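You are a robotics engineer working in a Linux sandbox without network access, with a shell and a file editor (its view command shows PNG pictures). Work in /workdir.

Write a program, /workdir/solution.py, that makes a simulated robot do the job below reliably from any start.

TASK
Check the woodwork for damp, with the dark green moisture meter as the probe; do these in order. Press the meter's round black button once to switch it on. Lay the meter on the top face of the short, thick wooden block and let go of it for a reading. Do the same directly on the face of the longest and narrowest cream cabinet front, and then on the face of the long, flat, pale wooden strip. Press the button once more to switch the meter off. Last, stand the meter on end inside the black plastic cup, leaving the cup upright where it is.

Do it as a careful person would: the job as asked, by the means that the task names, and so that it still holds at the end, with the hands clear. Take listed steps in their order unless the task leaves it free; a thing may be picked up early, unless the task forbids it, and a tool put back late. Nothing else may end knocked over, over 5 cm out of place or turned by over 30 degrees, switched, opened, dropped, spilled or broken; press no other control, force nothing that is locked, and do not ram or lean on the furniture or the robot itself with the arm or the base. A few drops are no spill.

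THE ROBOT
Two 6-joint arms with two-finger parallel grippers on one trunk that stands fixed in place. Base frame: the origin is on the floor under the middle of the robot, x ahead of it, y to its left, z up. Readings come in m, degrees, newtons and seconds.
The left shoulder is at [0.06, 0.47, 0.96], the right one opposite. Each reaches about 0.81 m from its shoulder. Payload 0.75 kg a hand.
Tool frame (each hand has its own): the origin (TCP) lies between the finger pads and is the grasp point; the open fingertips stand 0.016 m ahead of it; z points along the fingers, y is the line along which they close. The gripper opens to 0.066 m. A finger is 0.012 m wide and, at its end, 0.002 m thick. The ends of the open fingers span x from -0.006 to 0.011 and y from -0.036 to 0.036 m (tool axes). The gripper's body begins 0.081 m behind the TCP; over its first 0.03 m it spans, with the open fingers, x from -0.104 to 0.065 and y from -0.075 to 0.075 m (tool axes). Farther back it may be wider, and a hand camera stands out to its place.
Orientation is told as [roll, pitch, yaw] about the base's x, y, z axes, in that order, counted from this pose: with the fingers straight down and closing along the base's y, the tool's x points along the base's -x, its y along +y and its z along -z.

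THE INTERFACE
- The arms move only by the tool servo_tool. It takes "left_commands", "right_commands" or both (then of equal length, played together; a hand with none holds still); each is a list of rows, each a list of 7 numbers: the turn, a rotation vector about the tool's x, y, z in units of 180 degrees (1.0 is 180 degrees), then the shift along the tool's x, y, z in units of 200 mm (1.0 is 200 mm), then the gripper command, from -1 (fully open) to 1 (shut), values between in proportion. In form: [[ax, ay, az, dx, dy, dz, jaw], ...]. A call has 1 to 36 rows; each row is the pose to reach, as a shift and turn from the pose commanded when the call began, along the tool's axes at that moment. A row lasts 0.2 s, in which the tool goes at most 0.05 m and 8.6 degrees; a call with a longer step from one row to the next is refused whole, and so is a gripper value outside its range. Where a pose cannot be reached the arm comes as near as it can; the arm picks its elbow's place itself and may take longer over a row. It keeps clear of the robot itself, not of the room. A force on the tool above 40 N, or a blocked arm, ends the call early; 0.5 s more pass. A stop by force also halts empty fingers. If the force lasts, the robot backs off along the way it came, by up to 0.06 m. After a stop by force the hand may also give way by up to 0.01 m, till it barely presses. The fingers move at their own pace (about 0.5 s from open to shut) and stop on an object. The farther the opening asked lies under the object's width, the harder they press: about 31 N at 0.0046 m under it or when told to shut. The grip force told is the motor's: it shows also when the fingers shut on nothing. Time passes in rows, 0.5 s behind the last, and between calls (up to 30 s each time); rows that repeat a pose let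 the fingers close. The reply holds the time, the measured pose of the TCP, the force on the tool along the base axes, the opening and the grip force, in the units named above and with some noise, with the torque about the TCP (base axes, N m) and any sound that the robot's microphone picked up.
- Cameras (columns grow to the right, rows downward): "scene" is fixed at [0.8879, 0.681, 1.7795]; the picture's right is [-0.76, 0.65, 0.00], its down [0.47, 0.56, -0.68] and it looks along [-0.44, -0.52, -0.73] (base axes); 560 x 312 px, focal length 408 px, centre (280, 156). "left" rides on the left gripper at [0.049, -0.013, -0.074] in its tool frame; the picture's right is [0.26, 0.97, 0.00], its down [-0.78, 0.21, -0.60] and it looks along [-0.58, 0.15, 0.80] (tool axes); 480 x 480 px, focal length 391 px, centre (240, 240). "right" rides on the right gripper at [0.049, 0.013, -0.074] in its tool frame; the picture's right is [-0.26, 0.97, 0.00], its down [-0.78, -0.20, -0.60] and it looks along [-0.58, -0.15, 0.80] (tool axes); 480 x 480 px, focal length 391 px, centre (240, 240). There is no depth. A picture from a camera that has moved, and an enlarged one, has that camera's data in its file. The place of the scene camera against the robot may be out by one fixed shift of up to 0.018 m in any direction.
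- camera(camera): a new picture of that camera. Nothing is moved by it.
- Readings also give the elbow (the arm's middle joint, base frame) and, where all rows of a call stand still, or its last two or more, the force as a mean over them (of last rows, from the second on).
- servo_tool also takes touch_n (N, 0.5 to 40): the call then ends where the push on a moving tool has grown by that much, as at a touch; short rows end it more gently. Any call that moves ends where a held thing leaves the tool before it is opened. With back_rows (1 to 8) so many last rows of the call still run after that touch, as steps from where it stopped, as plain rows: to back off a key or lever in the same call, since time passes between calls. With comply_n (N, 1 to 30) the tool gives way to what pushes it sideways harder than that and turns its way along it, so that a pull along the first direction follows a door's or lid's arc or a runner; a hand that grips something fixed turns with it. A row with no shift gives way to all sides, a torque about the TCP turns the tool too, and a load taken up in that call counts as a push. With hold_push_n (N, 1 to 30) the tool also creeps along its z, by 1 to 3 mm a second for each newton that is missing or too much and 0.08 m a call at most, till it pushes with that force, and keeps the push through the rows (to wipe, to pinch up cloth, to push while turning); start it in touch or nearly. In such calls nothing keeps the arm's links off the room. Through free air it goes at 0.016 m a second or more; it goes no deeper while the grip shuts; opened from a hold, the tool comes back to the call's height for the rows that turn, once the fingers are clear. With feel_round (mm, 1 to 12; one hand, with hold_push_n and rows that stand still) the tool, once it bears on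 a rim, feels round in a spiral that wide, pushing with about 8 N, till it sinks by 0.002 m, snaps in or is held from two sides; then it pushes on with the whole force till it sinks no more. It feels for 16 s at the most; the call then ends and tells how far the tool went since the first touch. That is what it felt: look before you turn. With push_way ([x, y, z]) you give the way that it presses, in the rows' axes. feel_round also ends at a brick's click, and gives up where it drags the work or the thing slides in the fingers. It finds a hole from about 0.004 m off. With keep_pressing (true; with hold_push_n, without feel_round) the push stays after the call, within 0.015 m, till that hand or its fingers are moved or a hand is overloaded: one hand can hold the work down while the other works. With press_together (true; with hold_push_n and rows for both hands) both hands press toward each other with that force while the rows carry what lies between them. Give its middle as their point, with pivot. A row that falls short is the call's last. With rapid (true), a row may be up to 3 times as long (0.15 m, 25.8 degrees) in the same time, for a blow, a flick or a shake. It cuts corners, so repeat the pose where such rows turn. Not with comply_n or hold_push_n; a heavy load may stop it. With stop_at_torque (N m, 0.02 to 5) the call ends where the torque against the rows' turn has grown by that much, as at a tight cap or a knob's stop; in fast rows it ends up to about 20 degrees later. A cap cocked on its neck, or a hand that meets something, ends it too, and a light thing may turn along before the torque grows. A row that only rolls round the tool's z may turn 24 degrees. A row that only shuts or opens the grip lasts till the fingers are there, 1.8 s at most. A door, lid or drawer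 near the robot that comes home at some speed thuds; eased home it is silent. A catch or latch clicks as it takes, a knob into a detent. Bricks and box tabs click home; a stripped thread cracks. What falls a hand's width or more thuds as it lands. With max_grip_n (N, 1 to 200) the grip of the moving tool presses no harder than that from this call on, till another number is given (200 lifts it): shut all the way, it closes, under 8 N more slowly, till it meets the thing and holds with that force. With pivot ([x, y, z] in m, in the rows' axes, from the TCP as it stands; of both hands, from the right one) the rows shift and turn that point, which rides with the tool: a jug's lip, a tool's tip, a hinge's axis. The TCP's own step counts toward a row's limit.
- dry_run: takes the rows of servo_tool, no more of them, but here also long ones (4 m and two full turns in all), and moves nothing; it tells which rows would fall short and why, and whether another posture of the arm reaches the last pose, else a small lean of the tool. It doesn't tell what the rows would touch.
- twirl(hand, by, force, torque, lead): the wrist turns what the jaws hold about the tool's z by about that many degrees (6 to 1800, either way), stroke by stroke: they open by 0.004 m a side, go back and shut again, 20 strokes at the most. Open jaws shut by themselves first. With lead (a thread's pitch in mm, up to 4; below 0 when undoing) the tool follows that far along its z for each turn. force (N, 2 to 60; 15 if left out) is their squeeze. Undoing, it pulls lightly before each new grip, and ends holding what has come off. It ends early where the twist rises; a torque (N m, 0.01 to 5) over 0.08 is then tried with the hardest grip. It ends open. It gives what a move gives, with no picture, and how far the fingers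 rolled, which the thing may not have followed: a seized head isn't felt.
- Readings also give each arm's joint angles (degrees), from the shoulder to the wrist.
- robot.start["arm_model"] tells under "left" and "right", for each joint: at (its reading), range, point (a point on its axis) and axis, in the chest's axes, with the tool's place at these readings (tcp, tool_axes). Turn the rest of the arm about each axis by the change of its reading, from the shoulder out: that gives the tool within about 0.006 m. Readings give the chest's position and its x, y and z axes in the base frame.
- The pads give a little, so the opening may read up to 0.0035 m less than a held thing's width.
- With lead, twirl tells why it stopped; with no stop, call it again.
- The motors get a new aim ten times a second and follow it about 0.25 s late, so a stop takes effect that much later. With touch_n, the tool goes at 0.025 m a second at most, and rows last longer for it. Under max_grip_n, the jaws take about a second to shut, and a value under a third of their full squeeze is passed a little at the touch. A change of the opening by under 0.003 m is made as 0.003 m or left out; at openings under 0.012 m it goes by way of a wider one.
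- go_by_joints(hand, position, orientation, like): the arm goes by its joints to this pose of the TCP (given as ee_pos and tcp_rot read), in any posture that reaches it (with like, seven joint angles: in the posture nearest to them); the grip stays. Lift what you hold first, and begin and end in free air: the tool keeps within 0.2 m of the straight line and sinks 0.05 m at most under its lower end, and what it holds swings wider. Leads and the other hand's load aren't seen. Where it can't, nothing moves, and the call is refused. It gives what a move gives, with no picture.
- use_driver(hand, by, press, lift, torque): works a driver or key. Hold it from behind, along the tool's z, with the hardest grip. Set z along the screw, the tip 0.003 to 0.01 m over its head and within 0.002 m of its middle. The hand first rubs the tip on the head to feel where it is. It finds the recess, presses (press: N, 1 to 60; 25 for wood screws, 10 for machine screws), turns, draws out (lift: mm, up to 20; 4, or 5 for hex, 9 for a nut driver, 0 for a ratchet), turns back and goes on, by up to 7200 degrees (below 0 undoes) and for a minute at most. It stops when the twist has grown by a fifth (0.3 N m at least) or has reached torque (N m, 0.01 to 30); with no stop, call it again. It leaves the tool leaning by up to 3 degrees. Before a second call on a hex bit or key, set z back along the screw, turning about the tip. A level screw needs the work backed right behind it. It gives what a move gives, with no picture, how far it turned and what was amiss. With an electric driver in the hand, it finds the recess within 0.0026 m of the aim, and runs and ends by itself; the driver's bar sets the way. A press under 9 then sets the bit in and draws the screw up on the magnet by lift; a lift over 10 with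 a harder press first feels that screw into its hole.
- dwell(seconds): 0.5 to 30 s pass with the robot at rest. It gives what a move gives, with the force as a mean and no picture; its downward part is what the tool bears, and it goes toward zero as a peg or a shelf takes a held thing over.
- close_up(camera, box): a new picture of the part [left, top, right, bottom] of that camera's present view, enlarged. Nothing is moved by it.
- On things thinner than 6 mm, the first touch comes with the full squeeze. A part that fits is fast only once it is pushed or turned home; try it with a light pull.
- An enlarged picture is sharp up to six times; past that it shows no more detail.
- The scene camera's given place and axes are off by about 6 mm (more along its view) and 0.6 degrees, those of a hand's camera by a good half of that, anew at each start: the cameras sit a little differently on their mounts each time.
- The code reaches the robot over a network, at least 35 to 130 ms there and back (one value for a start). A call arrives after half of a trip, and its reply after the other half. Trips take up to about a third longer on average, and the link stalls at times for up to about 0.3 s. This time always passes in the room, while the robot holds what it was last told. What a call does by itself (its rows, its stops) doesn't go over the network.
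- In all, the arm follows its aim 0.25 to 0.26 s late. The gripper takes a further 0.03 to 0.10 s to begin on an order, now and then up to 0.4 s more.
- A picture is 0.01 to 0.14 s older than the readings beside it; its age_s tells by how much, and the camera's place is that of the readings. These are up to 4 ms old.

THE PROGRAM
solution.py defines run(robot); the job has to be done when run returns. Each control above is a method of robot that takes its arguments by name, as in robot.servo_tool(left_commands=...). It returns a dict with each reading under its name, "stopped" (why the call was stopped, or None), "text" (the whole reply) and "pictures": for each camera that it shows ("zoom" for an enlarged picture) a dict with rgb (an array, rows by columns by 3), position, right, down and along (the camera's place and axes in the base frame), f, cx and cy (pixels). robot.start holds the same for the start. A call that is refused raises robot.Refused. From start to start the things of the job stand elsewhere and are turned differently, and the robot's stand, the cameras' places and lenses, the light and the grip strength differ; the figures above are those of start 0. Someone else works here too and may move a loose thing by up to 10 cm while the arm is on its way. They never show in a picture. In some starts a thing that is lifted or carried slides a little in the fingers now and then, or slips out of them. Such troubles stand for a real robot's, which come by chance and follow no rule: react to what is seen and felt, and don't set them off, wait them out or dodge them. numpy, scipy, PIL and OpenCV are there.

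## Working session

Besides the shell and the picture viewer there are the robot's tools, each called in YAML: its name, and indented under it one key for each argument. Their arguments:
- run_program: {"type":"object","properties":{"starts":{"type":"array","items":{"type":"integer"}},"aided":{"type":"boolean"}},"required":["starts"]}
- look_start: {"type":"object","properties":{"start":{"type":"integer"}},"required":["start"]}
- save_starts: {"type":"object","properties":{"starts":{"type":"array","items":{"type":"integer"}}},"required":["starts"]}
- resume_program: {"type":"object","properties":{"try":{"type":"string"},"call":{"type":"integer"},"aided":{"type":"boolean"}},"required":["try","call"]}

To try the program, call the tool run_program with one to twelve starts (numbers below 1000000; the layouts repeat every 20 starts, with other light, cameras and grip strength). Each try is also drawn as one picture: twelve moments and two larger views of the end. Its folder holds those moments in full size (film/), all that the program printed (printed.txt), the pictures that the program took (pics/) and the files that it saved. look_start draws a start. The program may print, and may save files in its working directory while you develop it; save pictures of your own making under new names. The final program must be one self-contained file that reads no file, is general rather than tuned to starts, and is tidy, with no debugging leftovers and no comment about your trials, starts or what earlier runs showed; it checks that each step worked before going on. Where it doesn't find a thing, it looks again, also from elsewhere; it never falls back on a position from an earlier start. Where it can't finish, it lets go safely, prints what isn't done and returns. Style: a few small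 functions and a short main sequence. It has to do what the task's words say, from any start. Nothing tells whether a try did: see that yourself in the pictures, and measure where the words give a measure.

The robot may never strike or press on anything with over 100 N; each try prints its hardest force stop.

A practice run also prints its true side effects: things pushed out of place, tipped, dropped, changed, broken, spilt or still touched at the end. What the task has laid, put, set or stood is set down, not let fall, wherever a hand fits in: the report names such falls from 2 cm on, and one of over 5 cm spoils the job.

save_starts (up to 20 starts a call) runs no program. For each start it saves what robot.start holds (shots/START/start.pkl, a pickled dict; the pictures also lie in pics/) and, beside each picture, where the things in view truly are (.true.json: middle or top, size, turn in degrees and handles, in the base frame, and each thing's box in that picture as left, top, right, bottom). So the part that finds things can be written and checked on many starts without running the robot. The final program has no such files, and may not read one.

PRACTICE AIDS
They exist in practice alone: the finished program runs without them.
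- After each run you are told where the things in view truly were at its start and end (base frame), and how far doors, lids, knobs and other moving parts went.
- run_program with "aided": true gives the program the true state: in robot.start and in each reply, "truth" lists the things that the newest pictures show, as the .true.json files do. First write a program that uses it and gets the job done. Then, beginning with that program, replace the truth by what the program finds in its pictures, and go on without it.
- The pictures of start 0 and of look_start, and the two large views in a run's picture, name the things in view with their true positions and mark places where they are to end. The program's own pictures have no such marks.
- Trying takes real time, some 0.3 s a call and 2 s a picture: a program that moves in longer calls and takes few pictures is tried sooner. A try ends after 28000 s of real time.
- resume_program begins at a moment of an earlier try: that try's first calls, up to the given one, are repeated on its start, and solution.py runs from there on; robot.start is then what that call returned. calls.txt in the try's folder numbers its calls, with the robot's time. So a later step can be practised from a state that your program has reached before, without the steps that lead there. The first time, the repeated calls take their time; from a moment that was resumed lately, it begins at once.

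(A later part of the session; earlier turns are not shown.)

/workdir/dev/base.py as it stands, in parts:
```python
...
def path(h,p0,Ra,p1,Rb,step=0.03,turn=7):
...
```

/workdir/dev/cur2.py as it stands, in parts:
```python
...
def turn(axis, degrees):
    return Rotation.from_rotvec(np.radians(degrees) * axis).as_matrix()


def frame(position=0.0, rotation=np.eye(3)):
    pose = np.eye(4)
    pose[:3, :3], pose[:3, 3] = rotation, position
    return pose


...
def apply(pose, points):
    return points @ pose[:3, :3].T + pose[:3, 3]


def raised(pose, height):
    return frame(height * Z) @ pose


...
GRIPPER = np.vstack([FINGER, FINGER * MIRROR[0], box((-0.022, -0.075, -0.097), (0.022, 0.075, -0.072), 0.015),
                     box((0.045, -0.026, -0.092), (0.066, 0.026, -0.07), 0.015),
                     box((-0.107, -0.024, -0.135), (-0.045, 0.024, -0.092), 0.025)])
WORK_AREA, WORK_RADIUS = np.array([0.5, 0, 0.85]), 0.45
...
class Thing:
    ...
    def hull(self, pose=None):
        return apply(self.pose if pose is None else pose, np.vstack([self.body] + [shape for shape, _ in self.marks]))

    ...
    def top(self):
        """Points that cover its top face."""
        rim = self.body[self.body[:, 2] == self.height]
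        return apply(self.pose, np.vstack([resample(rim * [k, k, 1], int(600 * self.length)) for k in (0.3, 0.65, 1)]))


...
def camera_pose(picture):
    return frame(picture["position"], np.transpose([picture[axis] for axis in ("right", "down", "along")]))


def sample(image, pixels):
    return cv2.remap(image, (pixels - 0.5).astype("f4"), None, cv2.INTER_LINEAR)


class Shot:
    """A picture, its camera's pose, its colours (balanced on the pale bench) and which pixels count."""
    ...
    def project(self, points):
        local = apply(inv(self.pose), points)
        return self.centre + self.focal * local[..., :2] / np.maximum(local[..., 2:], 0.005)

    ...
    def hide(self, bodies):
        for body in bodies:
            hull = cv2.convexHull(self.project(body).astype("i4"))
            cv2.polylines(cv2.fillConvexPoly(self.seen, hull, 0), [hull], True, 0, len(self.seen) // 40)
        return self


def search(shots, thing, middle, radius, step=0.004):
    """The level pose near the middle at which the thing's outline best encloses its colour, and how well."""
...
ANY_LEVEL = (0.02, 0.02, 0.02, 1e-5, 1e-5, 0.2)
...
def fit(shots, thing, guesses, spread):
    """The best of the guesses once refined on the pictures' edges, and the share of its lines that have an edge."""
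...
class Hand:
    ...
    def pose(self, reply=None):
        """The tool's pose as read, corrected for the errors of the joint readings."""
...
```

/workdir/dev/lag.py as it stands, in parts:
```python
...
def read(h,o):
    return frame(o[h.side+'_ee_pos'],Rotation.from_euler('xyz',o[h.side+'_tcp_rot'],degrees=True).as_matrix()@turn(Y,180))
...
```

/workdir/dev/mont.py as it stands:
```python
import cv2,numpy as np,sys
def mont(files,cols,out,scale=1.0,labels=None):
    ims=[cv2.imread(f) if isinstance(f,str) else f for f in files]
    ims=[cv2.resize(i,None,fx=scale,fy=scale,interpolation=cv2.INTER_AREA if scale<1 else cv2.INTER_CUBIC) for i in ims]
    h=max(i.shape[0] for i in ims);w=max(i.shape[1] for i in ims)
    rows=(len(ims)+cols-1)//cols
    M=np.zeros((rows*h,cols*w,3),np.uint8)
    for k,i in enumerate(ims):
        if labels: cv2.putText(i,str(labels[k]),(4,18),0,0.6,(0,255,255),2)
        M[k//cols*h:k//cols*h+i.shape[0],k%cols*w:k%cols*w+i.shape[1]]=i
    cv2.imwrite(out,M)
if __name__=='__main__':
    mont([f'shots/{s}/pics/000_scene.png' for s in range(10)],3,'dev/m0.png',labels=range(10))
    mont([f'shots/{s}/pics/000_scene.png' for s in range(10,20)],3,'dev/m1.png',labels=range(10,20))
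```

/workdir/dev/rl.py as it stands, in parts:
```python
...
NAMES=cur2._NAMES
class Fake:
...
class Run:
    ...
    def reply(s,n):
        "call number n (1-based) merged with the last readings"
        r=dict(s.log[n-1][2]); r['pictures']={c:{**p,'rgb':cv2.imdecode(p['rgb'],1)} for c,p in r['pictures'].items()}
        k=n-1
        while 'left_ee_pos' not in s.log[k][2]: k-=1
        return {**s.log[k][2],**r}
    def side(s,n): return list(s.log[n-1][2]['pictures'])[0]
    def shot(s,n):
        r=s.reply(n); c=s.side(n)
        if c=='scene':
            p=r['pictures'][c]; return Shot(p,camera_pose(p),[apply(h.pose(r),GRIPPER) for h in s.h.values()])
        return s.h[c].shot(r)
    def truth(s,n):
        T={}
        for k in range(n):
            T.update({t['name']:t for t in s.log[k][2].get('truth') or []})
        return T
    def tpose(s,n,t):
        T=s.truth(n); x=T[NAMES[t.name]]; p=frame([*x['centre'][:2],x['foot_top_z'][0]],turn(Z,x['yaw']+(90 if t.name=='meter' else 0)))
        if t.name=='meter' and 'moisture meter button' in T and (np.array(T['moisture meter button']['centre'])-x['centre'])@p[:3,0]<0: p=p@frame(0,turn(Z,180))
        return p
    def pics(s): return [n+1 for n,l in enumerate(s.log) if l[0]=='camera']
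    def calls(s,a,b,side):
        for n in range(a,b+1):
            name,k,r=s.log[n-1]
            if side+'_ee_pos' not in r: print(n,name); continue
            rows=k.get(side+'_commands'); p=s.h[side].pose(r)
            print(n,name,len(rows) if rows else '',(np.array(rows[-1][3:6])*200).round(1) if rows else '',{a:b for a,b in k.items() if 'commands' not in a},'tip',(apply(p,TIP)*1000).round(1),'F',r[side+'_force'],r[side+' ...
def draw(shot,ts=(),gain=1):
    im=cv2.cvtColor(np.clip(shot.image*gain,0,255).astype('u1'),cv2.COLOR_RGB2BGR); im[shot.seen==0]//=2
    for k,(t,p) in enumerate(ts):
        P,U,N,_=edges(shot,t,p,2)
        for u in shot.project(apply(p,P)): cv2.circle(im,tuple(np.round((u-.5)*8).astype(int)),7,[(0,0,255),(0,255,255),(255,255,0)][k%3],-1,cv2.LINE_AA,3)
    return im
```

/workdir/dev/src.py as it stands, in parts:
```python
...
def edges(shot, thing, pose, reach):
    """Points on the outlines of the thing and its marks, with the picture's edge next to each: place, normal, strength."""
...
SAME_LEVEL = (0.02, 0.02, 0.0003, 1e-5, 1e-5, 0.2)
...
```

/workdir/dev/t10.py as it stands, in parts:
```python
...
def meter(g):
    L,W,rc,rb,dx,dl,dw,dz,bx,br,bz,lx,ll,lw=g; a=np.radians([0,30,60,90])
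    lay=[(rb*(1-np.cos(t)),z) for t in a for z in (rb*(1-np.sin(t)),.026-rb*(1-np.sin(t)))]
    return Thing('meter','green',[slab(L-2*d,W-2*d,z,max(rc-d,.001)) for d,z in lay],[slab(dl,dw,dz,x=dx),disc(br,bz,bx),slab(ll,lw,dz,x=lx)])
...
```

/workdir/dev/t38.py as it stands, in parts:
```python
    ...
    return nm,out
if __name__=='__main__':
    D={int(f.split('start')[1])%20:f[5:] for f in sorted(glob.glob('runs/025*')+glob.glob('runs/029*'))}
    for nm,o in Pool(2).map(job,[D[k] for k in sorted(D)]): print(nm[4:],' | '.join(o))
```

View /workdir/runs/031_start203/film.png

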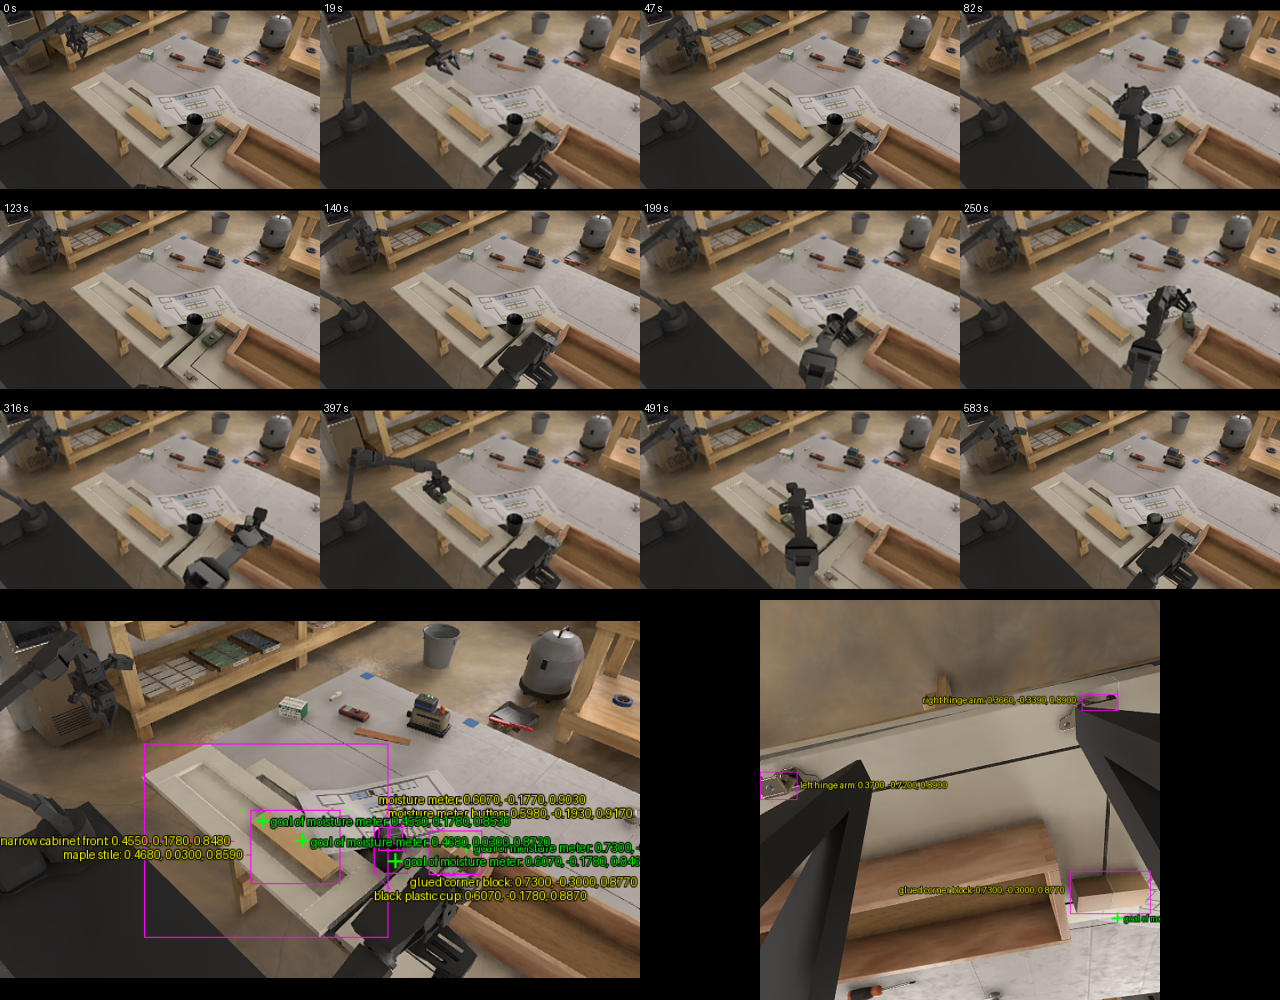

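```bash
cd /workdir; cat dev/rl.py; cat dev/ed.py; python3 - <<'E'
import glob,re
import numpy as np
for name in ('block','strip','cup','meter'):
    rows=[]
    for f in sorted(glob.glob('runs/02[1-9]*/notes.txt')+glob.glob('runs/03*/notes.txt')):
        for l in open(f):
            m=re.search(r'\s'+name+r' q ([-\d.]+) at \[(.*?)\] yaw (\S+) err \[(.*?)\] (\S+)',l)
            if m: rows.append((f[5:-10],float(m[1]),np.array(m[4].split(),float),float(m[5])))
    print(name,len(rows))
    bad=[r for r in rows if r[1]>0.5 and (np.abs(r[2][:2]).max()>16 or abs(r[2][2])>8)]
    for r in bad[:40]: print('  ',r[0],r[1],r[2],r[3])
    good=[r[1] for r in rows if np.abs(r[2][:2]).max()<16 and abs(r[2][2])<8]
    print('  good q pct',np.percentile(good,[0,1,5,25,50]))
E
```

```text
import sys,time,pickle,glob; sys.path.insert(0,'dev')
import cur2
from cur2 import *
from mont import mont
NAMES=cur2._NAMES
class Fake:
    def __init__(s,start): s.start=start
class Run:
    def __init__(s,name):
        s.start,s.log,cal,clut=pickle.load(open(f'runs/{name}/log.pkl','rb')); s.b=Bench(Fake(s.start)); s.b.clutter=clut
        s.h={'left':s.b.left,'right':s.b.right}
        for k,h in s.h.items(): h.errors,h.mount,h.cast=(*cal[k],None)[:3]
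    def reply(s,n):
        "call number n (1-based) merged with the last readings"
        r=dict(s.log[n-1][2]); r['pictures']={c:{**p,'rgb':cv2.imdecode(p['rgb'],1)} for c,p in r['pictures'].items()}
        k=n-1
        while 'left_ee_pos' not in s.log[k][2]: k-=1
        return {**s.log[k][2],**r}
    def side(s,n): return list(s.log[n-1][2]['pictures'])[0]
    def shot(s,n):
        r=s.reply(n); c=s.side(n)
        if c=='scene':
            p=r['pictures'][c]; return Shot(p,camera_pose(p),[apply(h.pose(r),GRIPPER) for h in s.h.values()])
        return s.h[c].shot(r)
    def truth(s,n):
        T={}
        for k in range(n):
            T.update({t['name']:t for t in s.log[k][2].get('truth') or []})
        return T
    def tpose(s,n,t):
        T=s.truth(n); x=T[NAMES[t.name]]; p=frame([*x['centre'][:2],x['foot_top_z'][0]],turn(Z,x['yaw']+(90 if t.name=='meter' else 0)))
        if t.name=='meter' and 'moisture meter button' in T and (np.array(T['moisture meter button']['centre'])-x['centre'])@p[:3,0]<0: p=p@frame(0,turn(Z,180))
        return p
    def pics(s): return [n+1 for n,l in enumerate(s.log) if l[0]=='camera']
    def calls(s,a,b,side):
        for n in range(a,b+1):
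            name,k,r=s.log[n-1]
            if side+'_ee_pos' not in r: print(n,name); continue
            rows=k.get(side+'_commands'); p=s.h[side].pose(r)
            print(n,name,len(rows) if rows else '',(np.array(rows[-1][3:6])*200).round(1) if rows else '',{a:b for a,b in k.items() if 'commands' not in a},'tip',(apply(p,TIP)*1000).round(1),'F',r[side+'_force'],r[side+'_gripper_width'],(r['stopped'] or '')[:70],r.get('heard') or '')
def draw(shot,ts=(),gain=1):
    im=cv2.cvtColor(np.clip(shot.image*gain,0,255).astype('u1'),cv2.COLOR_RGB2BGR); im[shot.seen==0]//=2
    for k,(t,p) in enumerate(ts):
        P,U,N,_=edges(shot,t,p,2)
        for u in shot.project(apply(p,P)): cv2.circle(im,tuple(np.round((u-.5)*8).astype(int)),7,[(0,0,255),(0,255,255),(255,255,0)][k%3],-1,cv2.LINE_AA,3)
    return im
def rep(*pairs, path='dev/src.py'):
    s=open(path).read()
    for a,b in zip(pairs[::2],pairs[1::2]):
        assert s.count(a)==1,(s.count(a),a)
        s=s.replace(a,b)
    open(path,'w').write(s)
def block(start,end,new,path='dev/src.py'):
    s=open(path).read(); assert s.count(start)==1,(s.count(start),start)
    i=s.index(start); j=s.index(end,i+1) if end else len(s)
    open(path,'w').write(s[:i]+new+s[j:])
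block 312
   021_start103 0.54 [18.3  0.9 -7.9] 3.1
   021_start107 0.55 [ 6.5 -0.1 -8.1] 0.8
   023_start135 0.61 [ 2.6  1.8 -8.1] 0.5
   023_start141 0.63 [ 7.2 -0.2 -8.1] 0.0
   026_start161 0.6 [ 7.2 -1.9 -8.1] -1.1
   027_start161 0.6 [ 9.  -0.3 -8.2] -0.7
   028_start161 0.61 [ 7.3 -1.1 -8.1] -0.6
   029_start172 0.52 [-2.1  0.2 -8.2] 1.3
   029_start177 0.54 [ 2.8 -0.7 -8.1] -0.8
   030_start183 0.58 [16.8  0.4 -7.7] 2.3
   030_start191 0.52 [ 1.6  0.6 -8.1] -1.5
   031_start203 0.81 [ 5.8  1.3 11.2] 3.5
   031_start203 0.79 [ 5.1  2.7 11.3] 2.6
   031_start203 0.54 [  14.2 -105.8   39.7] 8.3
  good q pct [0.49  0.497 0.525 0.66  0.89 ]
strip 207
   021_start105 0.93 [ 1.1 22.7  0.2] 0.0
   022_start122 0.93 [ -5.2 -29.6   1.9] 0.2
   022_start123 0.96 [ -1.5 -27.3   1.4] -0.6
   022_start125 0.98 [ 1.5 16.3  0.1] -0.3
   023_start131 0.93 [  0.4 -29.6  -0.5] -0.3
   024_start154 1.0 [ -6.7 -18.2   1.9] -0.5
   029_start162 0.97 [ -2.8 -20.6   0.9] -0.2
   029_start181 0.79 [-10.8 -21.5   0.1] 0.3
   030_start182 0.97 [ -2.6 -21.    0.7] 0.6
   030_start183 0.97 [ -1.1 -16.8   1. ] -0.2
   030_start183 0.85 [ -2.  -56.1   1.2] -0.3
  good q pct [0.65  0.718 0.75  0.83  0.88 ]
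cup 607
   022_start123 0.54 [ 4.5 -5.6 10.2] 14.8
   022_start127 0.51 [-2.9 -3.7 10. ] 10.2
   022_start130 0.53 [ 0.7 -3.9 10.2] 32.0
   023_start133 0.51 [-2.2 -2.4  9.9] 29.2
   024_start159 0.55 [-0.2 -6.3 10.5] 19.5
   028_start170 0.51 [-1.1 -3.1 10.2] 6.7
   030_start187 0.53 [-3.7 -3.2 10. ] 9.3
  good q pct [0.35  0.506 0.74  0.81  0.87 ]
meter 3091
   021_start102 0.7 [  0.1   3.6 -10.6] -0.6
   021_start102 0.62 [ -2.1   3.1 -10.4] 1.4
   021_start103 0.79 [11.8 -0.7 -8.3] 1.1
   021_start104 0.7 [ 9.5  1.8 -8.8] -0.6
   021_start104 0.73 [ 6.4  0.5 -8.7] -1.0
   021_start104 0.8 [ 6.6  0.3 -8.5] -0.7
   021_start119 0.87 [ 4.3  1.2 -8.8] 0.5
   021_start119 0.66 [-13.7  -4.4  -8.7] 0.0
   021_start119 0.86 [ 4.7  0.9 -8.1] -0.3
   022_start120 0.57 [-41.8   8.7   0.9] -0.4
   022_start120 0.6 [-42.3   8.6   2.5] -0.4
   022_start120 0.56 [-40.6   9.1  -2. ] -0.3
   022_start120 0.63 [-42.2   8.6   2.4] -0.6
   022_start120 0.56 [-38.4   8.6   3.1] 2.0
   022_start122 0.69 [-1.8  3.6 -9.3] 0.0
   022_start122 0.55 [-0.9  3.  -9.2] 3.0
   022_start124 0.75 [  7.2   4.4 -19.5] 0.2
   022_start126 0.54 [-34.1   8.8  -1.5] 0.1
   022_start126 0.59 [-36.2   8.1   3.8] -0.6
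   022_start126 0.56 [-36.5   8.    3.5] -0.3
   022_start126 0.52 [-34.    8.   -1.6] 0.5
   022_start126 0.59 [-35.9   7.8   3.4] -0.3
   022_start126 0.83 [  4.2  -6.4 -10.5] -0.7
   022_start132 0.63 [ -0.9   3.7 -10. ] -0.0
   022_start132 0.6 [ -0.8   4.1 -10. ] 0.8
   023_start133 0.59 [  2.7   4.2 -10.7] 2.0
   023_start134 0.72 [-1.5  4.9 -9. ] 0.8
   023_start134 0.6 [-2.6  2.6 -8.9] 2.0
   023_start138 0.78 [ 8.3 -1.5 -8.1] -0.2
   023_start138 0.65 [  6.4  -1.2 -11. ] 0.5
   023_start139 0.8 [ 4.5  3.3 -9. ] -0.3
   023_start139 0.79 [-11.8  -5.3  -8.8] 0.2
   023_start140 0.77 [-1.4 -3.9 -8.2] -0.6
   023_start148 0.82 [  0.9  -0.4 -13.4] -0.2
   023_start148 0.81 [ 1.3 -3.7 -9.2] -1.3
   024_start145 0.61 [  0.4   1.5 -10.7] -1.0
   025_start165 0.59 [-3.2 -5.1 15. ] 0.0
   025_start165 0.56 [ -1.9   0.2 -19.5] 0.1
   025_start171 0.62 [ 3.   7.1 12. ] -0.3
   026_start161 0.63 [ 42.2  -4.8 -85.3] -1.1
  good q pct [0.18 0.32 0.55 0.7  0.76]
```

```bash
cd /workdir; cat > dev/u1.py <<'E'
from rl import *
r=Run('031_start203'); print(r.pics())
ims=[]
for n in (92,135,69):
    s=r.shot(n); b=r.b.block; tp=r.tpose(n,b); tp=frame([0.0098,0,-0.001])@tp
    ims.append(draw(s,[(b,tp)]))
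    for dz in (-.01,0,.005,.01):
        p,q=fit([s],b,[raised(tp,dz)],ANY_LEVEL); print(n,dz,round(q,2),((p-r.tpose(n,b))[:3,3]*1000).round(1))
cv2.imwrite('dev/o.png',np.hstack(ims))
s=[r.shot(n) for n in r.pics() if r.side(n)=='scene']
cv2.imwrite('dev/o2.png',np.vstack([np.hstack([cv2.resize(draw(x),None,fx=1.3,fy=1.3),cv2.resize(cv2.cvtColor((x.colours['wood']*255).astype('u1'),cv2.COLOR_GRAY2BGR),None,fx=1.3,fy=1.3)]) for x in s[:2]]))
E
python3 dev/u1.py
```

```text
[1, 4, 7, 10, 13, 16, 19, 22, 25, 27, 30, 33, 36, 39, 42, 45, 48, 51, 54, 57, 59, 62, 64, 66, 69, 72, 76, 86, 89, 92, 95, 109, 124, 128, 133, 135, 138, 150, 166, 169, 172, 185, 200, 204, 207, 219, 236, 239, 242, 245, 258, 272, 277, 280, 290, 293, 296, 299, 302, 314, 338]
92 -0.01 0.94 [ 9.  -0.8  0. ]
92 0 0.84 [ 8.9 -0.8  0.4]
92 0.005 0.82 [7.4 1.1 5.8]
92 0.01 0.86 [7.6 1.  5.6]
135 -0.01 0.74 [ 8.4 -0.9 -0. ]
135 0 0.71 [ 8.3 -0.9  0.1]
135 0.005 0.59 [11.5 -1.   3.8]
135 0.01 0.55 [ 9.6  0.  10.8]
69 -0.01 0.96 [ 9.8 -0.5 -3.3]
69 0 0.79 [ 9.2 -0.4  1. ]
69 0.005 0.79 [ 9.1 -0.5  1. ]
69 0.01 0.79 [ 6.3  1.2 11.2]
```

View /workdir/dev/o.png

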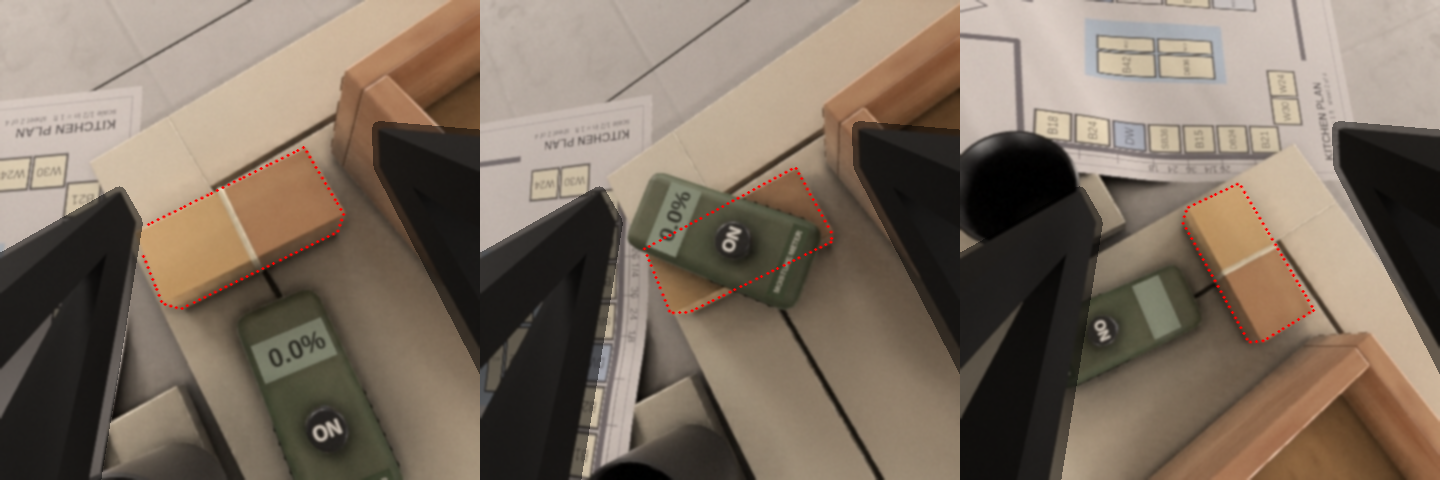

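View /workdir/dev/o2.png

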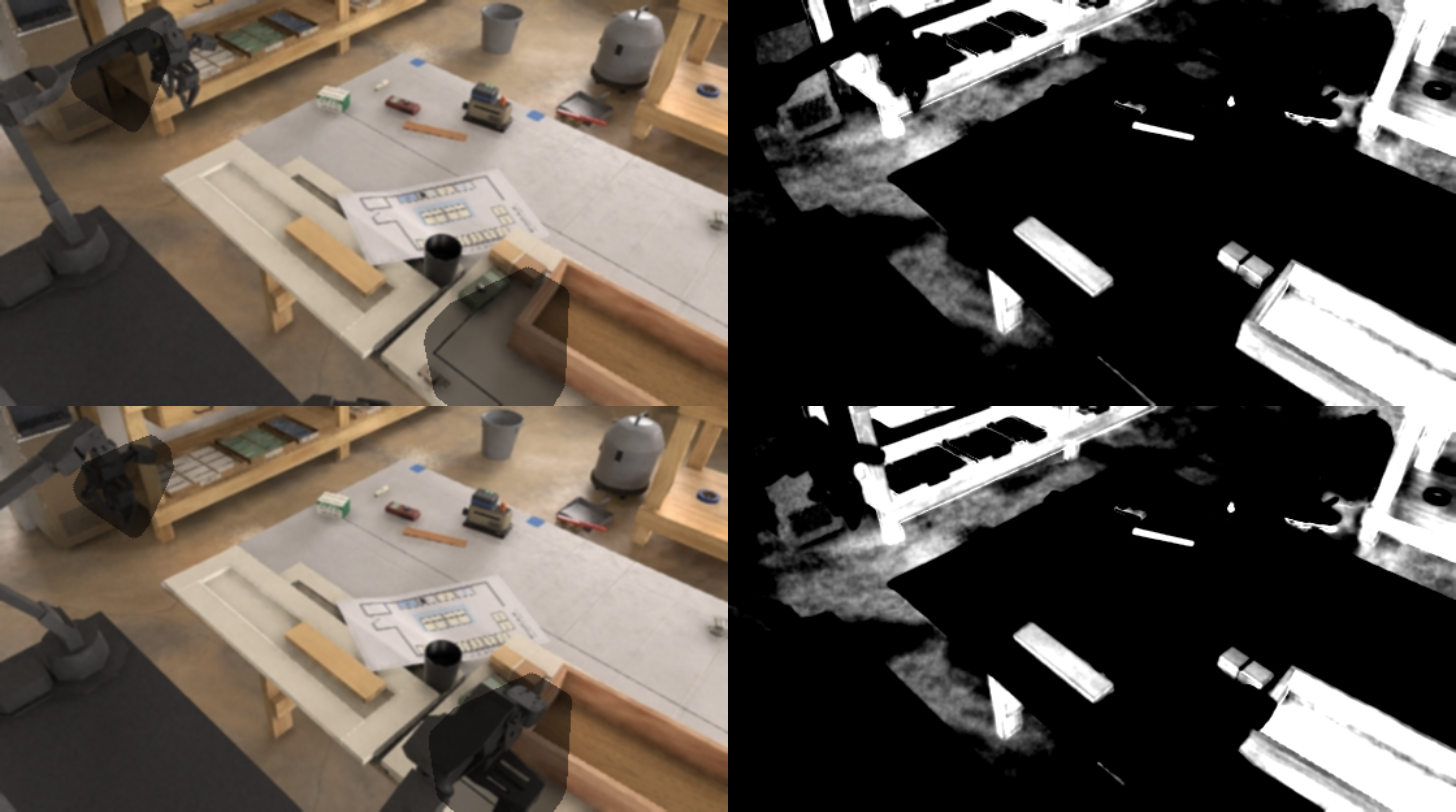

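```bash
cd /workdir; cat > dev/u2.py <<'E'
from rl import *
import os
def scene(r):
    out=[]
    for n,rep in ((1,r.start),(4,None)):
        assert r.side(n)=='scene'
        rr=r.reply(n); p=rr['pictures']['scene']; rep=rep or rr
        hs=[Hand(Fake(r.start),s) for s in ('left','right')]
        out.append(Shot(p,camera_pose(p),[apply(h.pose(rep),GRIPPER) for h in hs]))
    return out
if __name__=='__main__':
  for f in sorted(glob.glob('runs/029*')+glob.glob('runs/03*')):
    r=Run(f[5:]); b=r.b; sh=scene(r); T={t['name']:t for t in r.start['truth']}
    line=f[5:]
    for t in (b.meter,b.cup,b.strip,b.block):
        c=np.array(T[NAMES[t.name]]['centre'])
        if t is b.block: [s.hide([b.strip.hull()]) for s in sh]
        p,sc=search(sh,t,WORK_AREA,WORK_RADIUS,step=.005); t.pose=p
        pt,st=search(sh,t,np.r_[c[:2],.85],.03,step=.005)
        sh2=scene(r); [s.hide([t.hull(pt)]+([b.strip.hull()] if t is b.block else [])) for s in sh2]
        p2,s2=search(sh2,t,WORK_AREA,WORK_RADIUS,step=.005)
        line+=f" | {t.name} {st:.2f} next {s2:.2f} {p2[:2,3].round(2) if t is b.block else ''}"
    print(line,flush=True)
E
timeout 570 python3 dev/u2.py
```

```text
029_start162 | meter 0.71 next -0.01  | cup 0.64 next 0.19  | strip 0.83 next 0.27  | block 0.62 next 0.21 [0.22 0.24]
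029_start167 | meter 0.63 next 0.00  | cup 0.58 next 0.15  | strip 0.76 next 0.29  | block 0.41 next 0.22 [ 0.64 -0.34]
029_start172 | meter 0.75 next -0.01  | cup 0.54 next 0.09  | strip 0.81 next 0.29  | block 0.72 next 0.25 [ 0.7  -0.36]
029_start173 | meter 0.62 next 0.00  | cup 0.57 next 0.07  | strip 0.67 next 0.29  | block 0.65 next 0.08 [0.27 0.32]
029_start174 | meter 0.56 next -0.02  | cup 0.58 next 0.08  | strip 0.71 next 0.30  | block 0.58 next -0.02 [ 0.36 -0.42]Traceback (most recent call last):
  File "/workdir/dev/u2.py", line 13, in <module>
    r=Run(f[5:]); b=r.b; sh=scene(r); T={t['name']:t for t in r.start['truth']}
                            ~~~~~^^^
  File "/workdir/dev/u2.py", line 6, in scene
    assert r.side(n)=='scene'
           ~~~~~~^^^
  File "/workdir/dev/rl.py", line 19, in side
    def side(s,n): return list(s.log[n-1][2]['pictures'])[0]
                          ~~~~~~~~~~~~~~~~~~~~~~~~~~~~~~~^^^
IndexError: list index out of range
```

```bash
cd /workdir; sed -i 's/for n,rep in ((1,r.start),(4,None)):/for n,rep in zip(r.pics()[:2],(r.start,None)):/' dev/u2.py; timeout 570 python3 dev/u2.py
```

```text
029_start162 | meter 0.71 next -0.01  | cup 0.64 next 0.19  | strip 0.83 next 0.27  | block 0.62 next 0.21 [0.22 0.24]
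029_start167 | meter 0.63 next 0.00  | cup 0.58 next 0.15  | strip 0.76 next 0.29  | block 0.41 next 0.22 [ 0.64 -0.34]
029_start172 | meter 0.75 next -0.01  | cup 0.54 next 0.09  | strip 0.81 next 0.29  | block 0.72 next 0.25 [ 0.7  -0.36]
029_start173 | meter 0.62 next 0.00  | cup 0.57 next 0.07  | strip 0.67 next 0.29  | block 0.65 next 0.08 [0.27 0.32]
029_start174 | meter 0.56 next -0.02  | cup 0.58 next 0.08  | strip 0.71 next 0.30  | block 0.58 next -0.02 [ 0.36 -0.42]
029_start175 | meter 0.60 next 0.02  | cup 0.43 next 0.15  | strip 0.51 next 0.54  | block 0.56 next 0.34 [ 0.7  -0.38]
029_start176 | meter 0.63 next 0.05  | cup 0.53 next 0.04  | strip 0.76 next 0.23  | block 0.58 next 0.11 [0.29 0.38]
029_start177 | meter 0.72 next 0.00  | cup 0.51 next 0.14  | strip 0.81 next 0.41  | block 0.69 next 0.31 [ 0.3  -0.26]
029_start178 | meter 0.69 next 0.03  | cup 0.55 next 0.11  | strip 0.82 next 0.43  | block 0.72 next 0.13 [ 0.5  -0.42]
029_start179 | meter 0.46 next -0.01  | cup 0.62 next 0.32  | strip 0.81 next 0.20  | block 0.48 next 0.22 [ 0.51 -0.4 ]
029_start180 | meter 0.77 next -0.02  | cup 0.63 next 0.01  | strip 0.78 next 0.33  | block 0.65 next 0.16 [ 0.5  -0.36]
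029_start181 | meter 0.65 next -0.01  | cup 0.62 next 0.18  | strip 0.83 next 0.32  | block 0.77 next 0.19 [0.29 0.38]
030_start182 | meter 0.72 next -0.02  | cup 0.56 next 0.10  | strip 0.81 next 0.28  | block 0.66 next 0.07 [ 0.72 -0.4 ]
030_start183 | meter 0.72 next -0.02  | cup 0.57 next 0.07  | strip 0.83 next 0.33  | block 0.72 next 0.26 [ 0.33 -0.24]
030_start184 | meter 0.72 next 0.05  | cup 0.59 next 0.10  | strip 0.74 next 0.35  | block 0.74 next 0.07 [0.28 0.34]
030_start185 | meter 0.53 next 0.01  | cup 0.58 next 0.19  | strip 0.52 next 0.26  | block 0.47 next 0.15 [ 0.7  -0.36]
030_start186 | meter 0.69 next 0.04  | cup 0.60 next 0.41  | strip 0.69 next 0.34  | block 0.61 next 0.20 [0.28 0.34]
030_start187 | meter 0.73 next -0.01  | cup 0.49 next 0.05  | strip 0.81 next 0.33  | block 0.67 next 0.16 [ 0.3  -0.38]
030_start188 | meter 0.55 next 0.03  | cup 0.55 next 0.08  | strip 0.48 next 0.16  | block 0.35 next 0.14 [ 0.66 -0.4 ]
030_start189 | meter 0.70 next 0.01  | cup 0.37 next 0.12  | strip 0.51 next 0.24  | block 0.55 next 0.20 [ 0.72 -0.31]
030_start190 | meter 0.70 next -0.01  | cup 0.60 next 0.12  | strip 0.72 next 0.22  | block 0.50 next 0.29 [ 0.7  -0.33]
030_start191 | meter 0.75 next -0.01  | cup 0.51 next 0.11  | strip 0.82 next 0.48  | block 0.80 next 0.02 [0.3  0.32]
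030_start192 | meter 0.67 next -0.02  | cup 0.53 next 0.04  | strip 0.73 next 0.36  | block 0.66 next 0.17 [ 0.46 -0.44]
030_start195 | meter 0.63 next 0.01  | cup 0.57 next 0.10  | strip 0.73 next 0.36  | block 0.62 next 0.33 [ 0.46 -0.42]
031_start189 | meter 0.70 next 0.01  | cup 0.37 next 0.12  | strip 0.51 next 0.24  | block 0.55 next 0.20 [ 0.72 -0.31]
031_start200 | meter 0.71 next 0.00  | cup 0.58 next 0.09  | strip 0.69 next 0.39  | block 0.62 next 0.16 [ 0.64 -0.37]
031_start201 | meter 0.59 next -0.02  | cup 0.63 next 0.18  | strip 0.76 next 0.21  | block 0.63 next 0.07 [0.27 0.34]
031_start202 | meter 0.56 next 0.02  | cup 0.64 next 0.24  | strip 0.82 next 0.30  | block 0.65 next 0.08 [ 0.27 -0.3 ]
031_start203 | meter 0.51 next -0.01  | cup 0.64 next 0.20  | strip 0.76 next 0.27  | block 0.42 next 0.47 [0.27 0.02]
031_start204 | meter 0.75 next -0.01  | cup 0.61 next 0.16  | strip 0.72 next 0.32  | block 0.69 next 0.09 [ 0.29 -0.36]
031_start205 | meter 0.55 next -0.02  | cup 0.66 next 0.28  | strip 0.83 next 0.37  | block 0.48 next 0.26 [ 0.7  -0.32]
031_start206 | meter 0.62 next 0.03  | cup 0.51 next 0.12  | strip 0.71 next 0.39  | block 0.68 next 0.01 [0.28 0.24]
031_start207 | meter 0.74 next -0.01  | cup 0.53 next 0.08  | strip 0.82 next 0.29  | block 0.71 next 0.24 [ 0.28 -0.22]
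031_start208 | meter 0.52 next 0.01  | cup 0.59 next 0.09  | strip 0.60 next 0.20  | block 0.49 next 0.22 [ 0.66 -0.42]
031_start209 | meter 0.70 next -0.01  | cup 0.60 next 0.07  | strip 0.69 next 0.28  | block 0.64 next 0.20 [ 0.64 -0.38]
031_start210 | meter 0.63 next -0.02  | cup 0.61 next 0.33  | strip 0.75 next 0.24  | block 0.46 next 0.21 [ 0.56 -0.39]
```

```bash
cd /workdir; python3 - <<'E'
import sys; sys.path.insert(0,'dev')
from rl import *
r=Run('031_start203'); r.calls(103,124,'right')
for n in (109,124):
    m=r.truth(n)['moisture meter']; print(m)
E
python3 - <<'E'
import glob,re
import numpy as np
for name in ('block','strip','cup'):
    rows=[]
    for f in sorted(glob.glob('/workdir/runs/02[1-9]*/notes.txt')+glob.glob('/workdir/runs/03*/notes.txt')):
        L=open(f).read().split('\n')
        for i,l in enumerate(L):
            m=re.search(r'\s'+name+r' q ([-\d.]+) at \[(.*?)\] yaw (\S+) err \[(.*?)\] (\S+)',l)
            if m and 'rec '+name in L[i-1] and not ('rec '+name in L[i+1] and L[i+1].split()[0]==l.split()[0]):
                rows.append((float(m[1]),f[14:-10],len(L[i-1].split('[')[-1].split()),m[4]))
    rows.sort(); print(name,len(rows)); [print('  ',x) for x in rows[:10]]
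E
```

```text
103 servo_tool 5 [0. 0. 0.] {'max_grip_n': 200} tip [ 593.8 -282.9  863.2] F [2.6, -0.7, 5.4] 0.0544  
104 servo_tool 5 [-63.4  -2.2 -63.8] {} tip [ 592.6 -286.   924.2] F [0.8, -0.1, -10.7] 0.0544  
105 servo_tool 2 [-19.7   1.1 -21.3] {} tip [ 592.8 -284.2  953.2] F [4.6, 1.8, -8.1] 0.0544  
106 servo_tool 20 [-90.2 -24.5  84. ] {} tip [ 714.  -330.   984.4] F [-25.5, -1.9, -4.6] 0.0544  
107 servo_tool 2 [19.6  8.3 20.8] {} tip [ 710.8 -322.8  954.5] F [-25.4, -1.5, -4.1] 0.0544  
108 dwell   {'seconds': 0.5} tip [ 710.8 -322.7  954.1] F [-26.2, -0.4, -5.3] 0.0544  
109 camera
110 servo_tool 4 [9.  1.5 8.1] {} tip [ 709.6 -324.3  941.5] F [8.8, -0.7, 2.3] 0.0544  
111 servo_tool 4 [7.6 1.8 9.4] {} tip [ 708.  -322.3  933.7] F [3.5, 0.2, 4.1] 0.0544  
112 servo_tool 4 [ 7.8 -0.8  9.1] {} tip [ 708.9 -322.8  923.6] F [0.3, -1.1, 4.0] 0.0544  
113 servo_tool 2 [ 3.4 -0.1  3.6] {} tip [ 710.  -322.2  921.2] F [3.3, 0.2, 6.6] 0.0544  
114 servo_tool 2 [ 3.4 -0.1  3.6] {} tip [ 710.8 -320.8  919.9] F [5.8, 0.4, 10.4] 0.0544  
115 servo_tool 2 [ 3.5 -0.1  3.6] {} tip [ 712.5 -320.8  919.7] F [10.1, 0.1, 12.6] 0.0544  
116 servo_tool 2 [-7.   0.  -7.2] {} tip [ 711.5 -320.8  919.6] F [-12.8, -0.9, 0.7] 0.0544  
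117 servo_tool 5 [0. 0. 0.] {'max_grip_n': 200} tip [ 710.1 -317.1  920.1] F [-11.0, 0.3, 2.7] 0.0656  
118 servo_tool 4 [-17.3   0.4 -18.1] {} tip [ 710.  -319.1  930.8] F [-14.6, -0.2, -5.1] 0.0659  
119 servo_tool 2 [-10.5   2.2  -9.5] {} tip [ 709.8 -319.6  930.7] F [15.7, 0.3, -4.5] 0.0659  
120 servo_tool 2 [-10.9   2.2  -9.3] {} tip [ 710.3 -317.2  946.4] F [29.5, 2.2, -0.2] 0.0659  
121 servo_tool 9 [ 55.1   2.7 -65.2] {} tip [ 648.7 -376.7  955.9] F [21.4, 0.3, -1.8] 0.0659  
122 dwell   {'seconds': 2} tip [ 648.2 -376.9  956.2] F [19.5, -0.1, -1.8] 0.0659  
123 dwell   {'seconds': 0.5} tip [ 648.3 -377.1  956.3] F [17.1, 0.3, -1.8] 0.0659  
124 camera
{'name': 'moisture meter', 'centre': [0.728, -0.298, 0.962], 'size': [0.055, 0.12, 0.026], 'yaw': -47.0, 'tilt': 0, 'foot_top_z': [0.948, 0.975]}
{'name': 'moisture meter', 'centre': [0.733, -0.296, 0.909], 'size': [0.055, 0.12, 0.026], 'yaw': -51.0, 'tilt': 0, 'foot_top_z': [0.896, 0.922]}
block 211
   (0.46, '031_start203', 5, '-493.9  442.     1.3')
   (0.5, '031_start203', 5, '-489.5  385.6   40.7')
   (0.54, '031_start203', 5, '  14.2 -105.8   39.7')
   (0.58, '031_start208', 5, ' 6.9  2.8 -1.9')
   (0.65, '021_start110', 6, '2.2 1.6 2.1')
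   (0.66, '030_start190', 1, ' 8.2 -0.3 -8. ')
   (0.66, '031_start204', 1, ' 8.3 -0.6 -7.7')
   (0.67, '022_start122', 1, ' 0.4  2.  -7.8')
   (0.67, '027_start162', 1, ' 1.4  1.5 -7.4')
   (0.68, '021_start115', 1, ' 6.4  2.5 -7.5')
strip 206
   (0.68, '022_start128', 1, ' 6.9 -1.9 -0. ')
   (0.72, '023_start135', 1, ' 2.4 -4.6  0.6')
   (0.72, '024_start154', 1, '-6.8 -3.1  1.7')
   (0.72, '030_start188', 1, ' 3.8 -0.  -0.7')
   (0.73, '022_start124', 1, ' 3.9 -0.5 -0. ')
   (0.73, '030_start187', 1, '-2.1 -4.2  0.4')
   (0.74, '021_start100', 5, ' 0.3 -5.4 -4.7')
   (0.75, '021_start110', 1, ' 9.4 -0.1 -0. ')
   (0.75, '023_start141', 1, '-8.3 -6.3  0.4')
   (0.75, '025_start166', 1, '-0.5 -1.2 -0.1')
cup 309
   (0.21, '022_start128', 5, '  46.8   34.8 -128. ')
   (0.31, '022_start128', 5, ' 29.3   9.5 -62.4')
   (0.42, '022_start128', 5, '-7.3  1.7 25.1')
   (0.44, '022_start128', 5, '-8.1  3.1 27.6')
   (0.46, '022_start128', 6, '-8.6  2.4 30. ')
   (0.48, '022_start128', 6, '-8.7  2.4 29.1')
   (0.49, '022_start128', 5, '-8.2  2.4 28.3')
   (0.53, '028_start161', 5, ' 3.1 -4.6 -5.2')
   (0.54, '026_start161', 5, ' 3.1 -4.  -5.8')
   (0.57, '029_start176', 5, '-3.  -1.2 -3.6')
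```

```bash
cd /workdir; python3 - <<'E'
import glob,re
import numpy as np
for name in ('block','strip','cup','meter'):
    rows=[]
    for f in sorted(glob.glob('/workdir/runs/02[1-9]*/notes.txt')+glob.glob('/workdir/runs/03*/notes.txt')):
        L=open(f).read().split('\n')
        for i,l in enumerate(L):
            m=re.search(r'\s'+name+r' q ([-\d.]+) at \[(.*?)\] yaw (\S+) err \[(.*?)\] (\S+)',l)
            if m and 'rec '+name in L[i-1] and not ('rec '+name in L[i+1] and L[i+1].split()[0]==l.split()[0]):
                sc=np.array(L[i-1].split('[')[-1].strip(' ]').split(),float)
                if float(m[1])>=.5: rows.append((sc.max(),float(m[1]),f[14:-10],l.split()[0],len(sc),m[4]))
    rows.sort(); print(name,len(rows)); [print('  ',x) for x in rows[:12]]
E
```

```text
block 210
   (np.float64(0.16), 0.5, '031_start203', '[62', 5, '-489.5  385.6   40.7')
   (np.float64(0.34), 0.54, '031_start203', '[135', 5, '  14.2 -105.8   39.7')
   (np.float64(0.39), 0.58, '031_start208', '[48', 5, ' 6.9  2.8 -1.9')
   (np.float64(0.39), 0.79, '030_start188', '[48', 5, ' 4.3 -1.1  1.4')
   (np.float64(0.39), 0.81, '023_start148', '[48', 5, '4.8 0.  0.4')
   (np.float64(0.39), 0.84, '024_start152', '[48', 5, '-3.9  0.4 -0.3')
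   (np.float64(0.42), 0.74, '025_start168', '[47', 5, ' 3.3 -0.3  1.1')
   (np.float64(0.43), 0.77, '022_start132', '[47', 5, '-2.7  1.1 -1. ')
   (np.float64(0.43), 0.94, '023_start134', '[47', 5, '-1.7  0.6 -1.4')
   (np.float64(0.44), 0.82, '022_start128', '[48', 5, ' 6.2  0.5 -0.7')
   (np.float64(0.44), 0.96, '022_start126', '[47', 5, ' 3.8  0.  -0.5')
   (np.float64(0.45), 0.65, '021_start110', '[46', 5, '2.2 1.6 2.1')
strip 206
   (np.float64(0.66), 0.9, '024_start145', '[196', 1, ' 1.3 -2.   0.3')
   (np.float64(0.7), 1.0, '030_start188', '[175', 1, ' 4.2  0.9 -0.7')
   (np.float64(0.71), 0.85, '030_start183', '[211', 1, ' -2.  -56.1   1.2')
   (np.float64(0.73), 0.72, '030_start188', '[25', 1, ' 3.8 -0.  -0.7')
   (np.float64(0.75), 0.88, '022_start121', '[178', 1, ' -9.1 -13.4   0.9')
   (np.float64(0.75), 0.88, '031_start201', '[177', 1, ' -8.4 -13.3  -0.2')
   (np.float64(0.75), 0.9, '025_start171', '[199', 1, ' 0.9 -8.5 -0.8')
   (np.float64(0.76), 1.0, '025_start164', '[175', 1, ' 2.3  0.  -0.5')
   (np.float64(0.77), 0.97, '025_start168', '[175', 1, ' 2.2 -8.5 -0.8')
   (np.float64(0.77), 1.0, '022_start128', '[172', 1, ' 5.1 -2.  -0.1')
   (np.float64(0.77), 1.0, '031_start204', '[183', 1, ' 2.4  0.1 -0.6')
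   (np.float64(0.78), 0.79, '029_start181', '[183', 1, '-10.8 -21.5   0.1')
cup 302
   (np.float64(0.58), 0.83, '022_start126', '[47', 5, '3.6 0.8 0.4')
   (np.float64(0.59), 0.82, '022_start123', '[47', 5, '8.4 0.5 0.7')
   (np.float64(0.6), 0.73, '031_start203', '[69', 5, ' 9.5  0.5 -1.2')
   (np.float64(0.6), 0.74, '025_start170', '[47', 5, ' 3.3 -0.6  2.5')
   (np.float64(0.6), 0.76, '028_start170', '[48', 5, '3.9 0.7 2.2')
   (np.float64(0.6), 0.79, '023_start131', '[47', 5, '-0.7  0.8  0.4')
   (np.float64(0.6), 0.81, '023_start137', '[47', 5, '-1.7  1.9 -0.3')
   (np.float64(0.6), 0.82, '021_start107', '[47', 5, ' 0.9 -1.1  2.6')
   (np.float64(0.6), 0.82, '021_start115', '[46', 5, ' 1.2  2.9 -0.7')
   (np.float64(0.6), 0.82, '023_start141', '[47', 5, '2.7 0.2 0.6')
   (np.float64(0.6), 0.83, '030_start191', '[48', 5, '-1.3  1.6  0.4')
   (np.float64(0.6), 0.85, '023_start135', '[48', 5, ' 0.2  2.4 -0.7')
meter 1081
   (np.float64(0.35), 0.72, '022_start126', '[129', 1, ' 1.3 -1.   3.2')
   (np.float64(0.43), 0.5, '026_start162', '[84', 5, ' 14.9  22.3 -93.6')
   (np.float64(0.44), 0.56, '022_start126', '[113', 5, '-36.5   8.    3.5')
   (np.float64(0.45), 0.59, '022_start126', '[105', 5, '-36.2   8.1   3.8')
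   (np.float64(0.46), 0.59, '022_start126', '[121', 5, '-35.9   7.8   3.4')
   (np.float64(0.46), 0.75, '022_start126', '[237', 1, ' 3.3 -1.4 -0.7')
   (np.float64(0.47), 0.71, '022_start128', '[65', 1, ' 5.2  1.8 -0.3')
   (np.float64(0.47), 0.71, '022_start132', '[62', 1, '-3.6  1.5  2. ')
   (np.float64(0.47), 0.72, '022_start132', '[64', 1, '-3.5  1.7  1.9')
   (np.float64(0.47), 0.85, '022_start132', '[103', 1, '-3.6  0.8 -1.1')
   (np.float64(0.48), 0.7, '022_start128', '[63', 1, ' 5.2  1.8 -0.4')
   (np.float64(0.48), 0.73, '022_start128', '[48', 5, ' 5.4  1.5 -0.2')
```

```bash
cd /workdir; cp dev/src.py dev/src_031.py; cat > dev/u3.py <<'E'
from rl import *
r=Run('031_start203')
s=r.shot(135); b=r.b.block; m=r.b.meter; off=frame([0.0098,0,-0.001])
m.pose=off@r.tpose(135,m); s.hide([m.hull()]); tp=off@r.tpose(135,b)
for dz in (0,.011):
  for sp in (SAME_LEVEL,ANY_LEVEL):
    p,q=fit([s],b,[raised(tp,dz)],sp); print(dz,sp[2],round(q,2),((p-tp)[:3,3]*1000).round(1),len(edges(s,b,p,2)[0]))
cv2.imwrite('dev/o.png',draw(s,[(b,tp)]))
E
python3 dev/u3.py; grep -c "rec block" runs/02[1-9]*/notes.txt runs/03*/notes.txt | awk -F: '{print $2}' | sort | uniq -c
```

```text
0 0.0003 0.67 [-1.3 -0.9  0.1] 41
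0 0.02 0.68 [-1.6 -1.   1.5] 41
0.011 0.0003 0.49 [ 0.3 -0.1 11. ] 45
0.011 0.02 0.58 [ 2.3 -0.9  3.8] 42
      1 0
      3 1
      1 17
     13 2
     85 3
      3 4
      1 6
```

```bash
cd /workdir; grep -l "does not lie well" runs/02[1-9]*/notes.txt runs/03*/notes.txt; cat > dev/u4.py <<'E'
from rl import *
for f in sorted(glob.glob('runs/029*')+glob.glob('runs/03*')):
    r=Run(f[5:]); b=r.b; out=f[5:]
    N=open(f+'/notes.txt').read().split('\n')
    import re
    last={}; step=None
    for l in N:
        if '==' in l: step=l
        m=re.search(r'\s(meter|block|strip) q ([-\d.]+) at \[(.*?)\] yaw (\S+)',l)
        if m and float(m[2])>.5:
            t=getattr(b,m[1]); t.pose=frame(np.array(m[3].split(),float)-t.height/2*Z,turn(Z,float(m[4])))
        if ' laid ' in l and ('block' in step or 'strip' in step):
            n=int(l[1:].split()[0]); t=b.block if 'block' in step else b.strip
            s=r.shot(n).hide([b.meter.hull()])
            def f_(t):
                px=s.project(t.top())[None]; seen=sample(s.seen,px)
                return (seen*(1-sample(s.colours['wood'],px))).mean(), seen.mean()
            out+=f" | {t.name} bare %.2f seen %.2f"%f_(t)
    print(out,flush=True)
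E
python3 dev/u4.py
```

```text
runs/031_start203/notes.txt
029_start162 | block bare 0.12 seen 0.18 | strip bare 0.26 seen 0.27
029_start167 | block bare 0.21 seen 0.25 | strip bare 0.06 seen 0.08
029_start172 | block bare 0.05 seen 0.06 | strip bare 0.06 seen 0.09
029_start173 | block bare 0.04 seen 0.09 | strip bare 0.16 seen 0.21
029_start174 | block bare 0.04 seen 0.06 | strip bare 0.09 seen 0.13
029_start175 | block bare 0.05 seen 0.06 | strip bare 0.07 seen 0.12
029_start176 | block bare 0.03 seen 0.08 | strip bare 0.19 seen 0.28
029_start177 | block bare 0.04 seen 0.08 | strip bare 0.07 seen 0.09
029_start178 | block bare 0.01 seen 0.04 | strip bare 0.11 seen 0.15
029_start179 | block bare 0.09 seen 0.09 | strip bare 0.06 seen 0.11
029_start180 | block bare 0.02 seen 0.06 | strip bare 0.07 seen 0.11
029_start181 | block bare 0.04 seen 0.05 | strip bare 0.41 seen 0.45
030_start182 | block bare 0.13 seen 0.19 | strip bare 0.23 seen 0.26
030_start183 | block bare 0.23 seen 0.25 | strip bare 0.09 seen 0.16
030_start184 | block bare 0.03 seen 0.06 | strip bare 0.19 seen 0.25
030_start185 | block bare 0.23 seen 0.28 | strip bare 0.07 seen 0.14
030_start186 | block bare 0.08 seen 0.09 | strip bare 0.15 seen 0.24
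030_start187 | block bare 0.09 seen 0.17 | strip bare 0.00 seen 0.08
030_start188 | block bare 0.00 seen 0.00 | strip bare 0.17 seen 0.25
030_start189
030_start190 | block bare 0.12 seen 0.13 | strip bare 0.05 seen 0.12
030_start191 | block bare 0.05 seen 0.06 | strip bare 0.39 seen 0.48
030_start192 | block bare 0.06 seen 0.09 | strip bare 0.08 seen 0.19
030_start195 | block bare 0.03 seen 0.04 | strip bare 0.03 seen 0.06
031_start189 | block bare 0.11 seen 0.26 | strip bare 0.01 seen 0.10
031_start200 | block bare 0.03 seen 0.07 | strip bare 0.02 seen 0.11
031_start201 | block bare 0.03 seen 0.06 | strip bare 0.30 seen 0.39
031_start202 | block bare 0.12 seen 0.19 | strip bare 0.21 seen 0.27
031_start203 | block bare 0.12 seen 0.23 | block bare 0.10 seen 0.20 | strip bare 0.01 seen 0.07
031_start204 | block bare 0.04 seen 0.06 | strip bare 0.20 seen 0.24
031_start205 | block bare 0.17 seen 0.26 | strip bare 0.01 seen 0.07
031_start206 | block bare 0.12 seen 0.12 | strip bare 0.24 seen 0.28
031_start207 | block bare 0.11 seen 0.22 | strip bare 0.00 seen 0.04
031_start208 | block bare 0.00 seen 0.00 | strip bare 0.19 seen 0.23
031_start209 | block bare 0.17 seen 0.22 | strip bare 0.06 seen 0.08
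031_start210 | block bare 0.14 seen 0.16 | strip bare 0.08 seen 0.14
```

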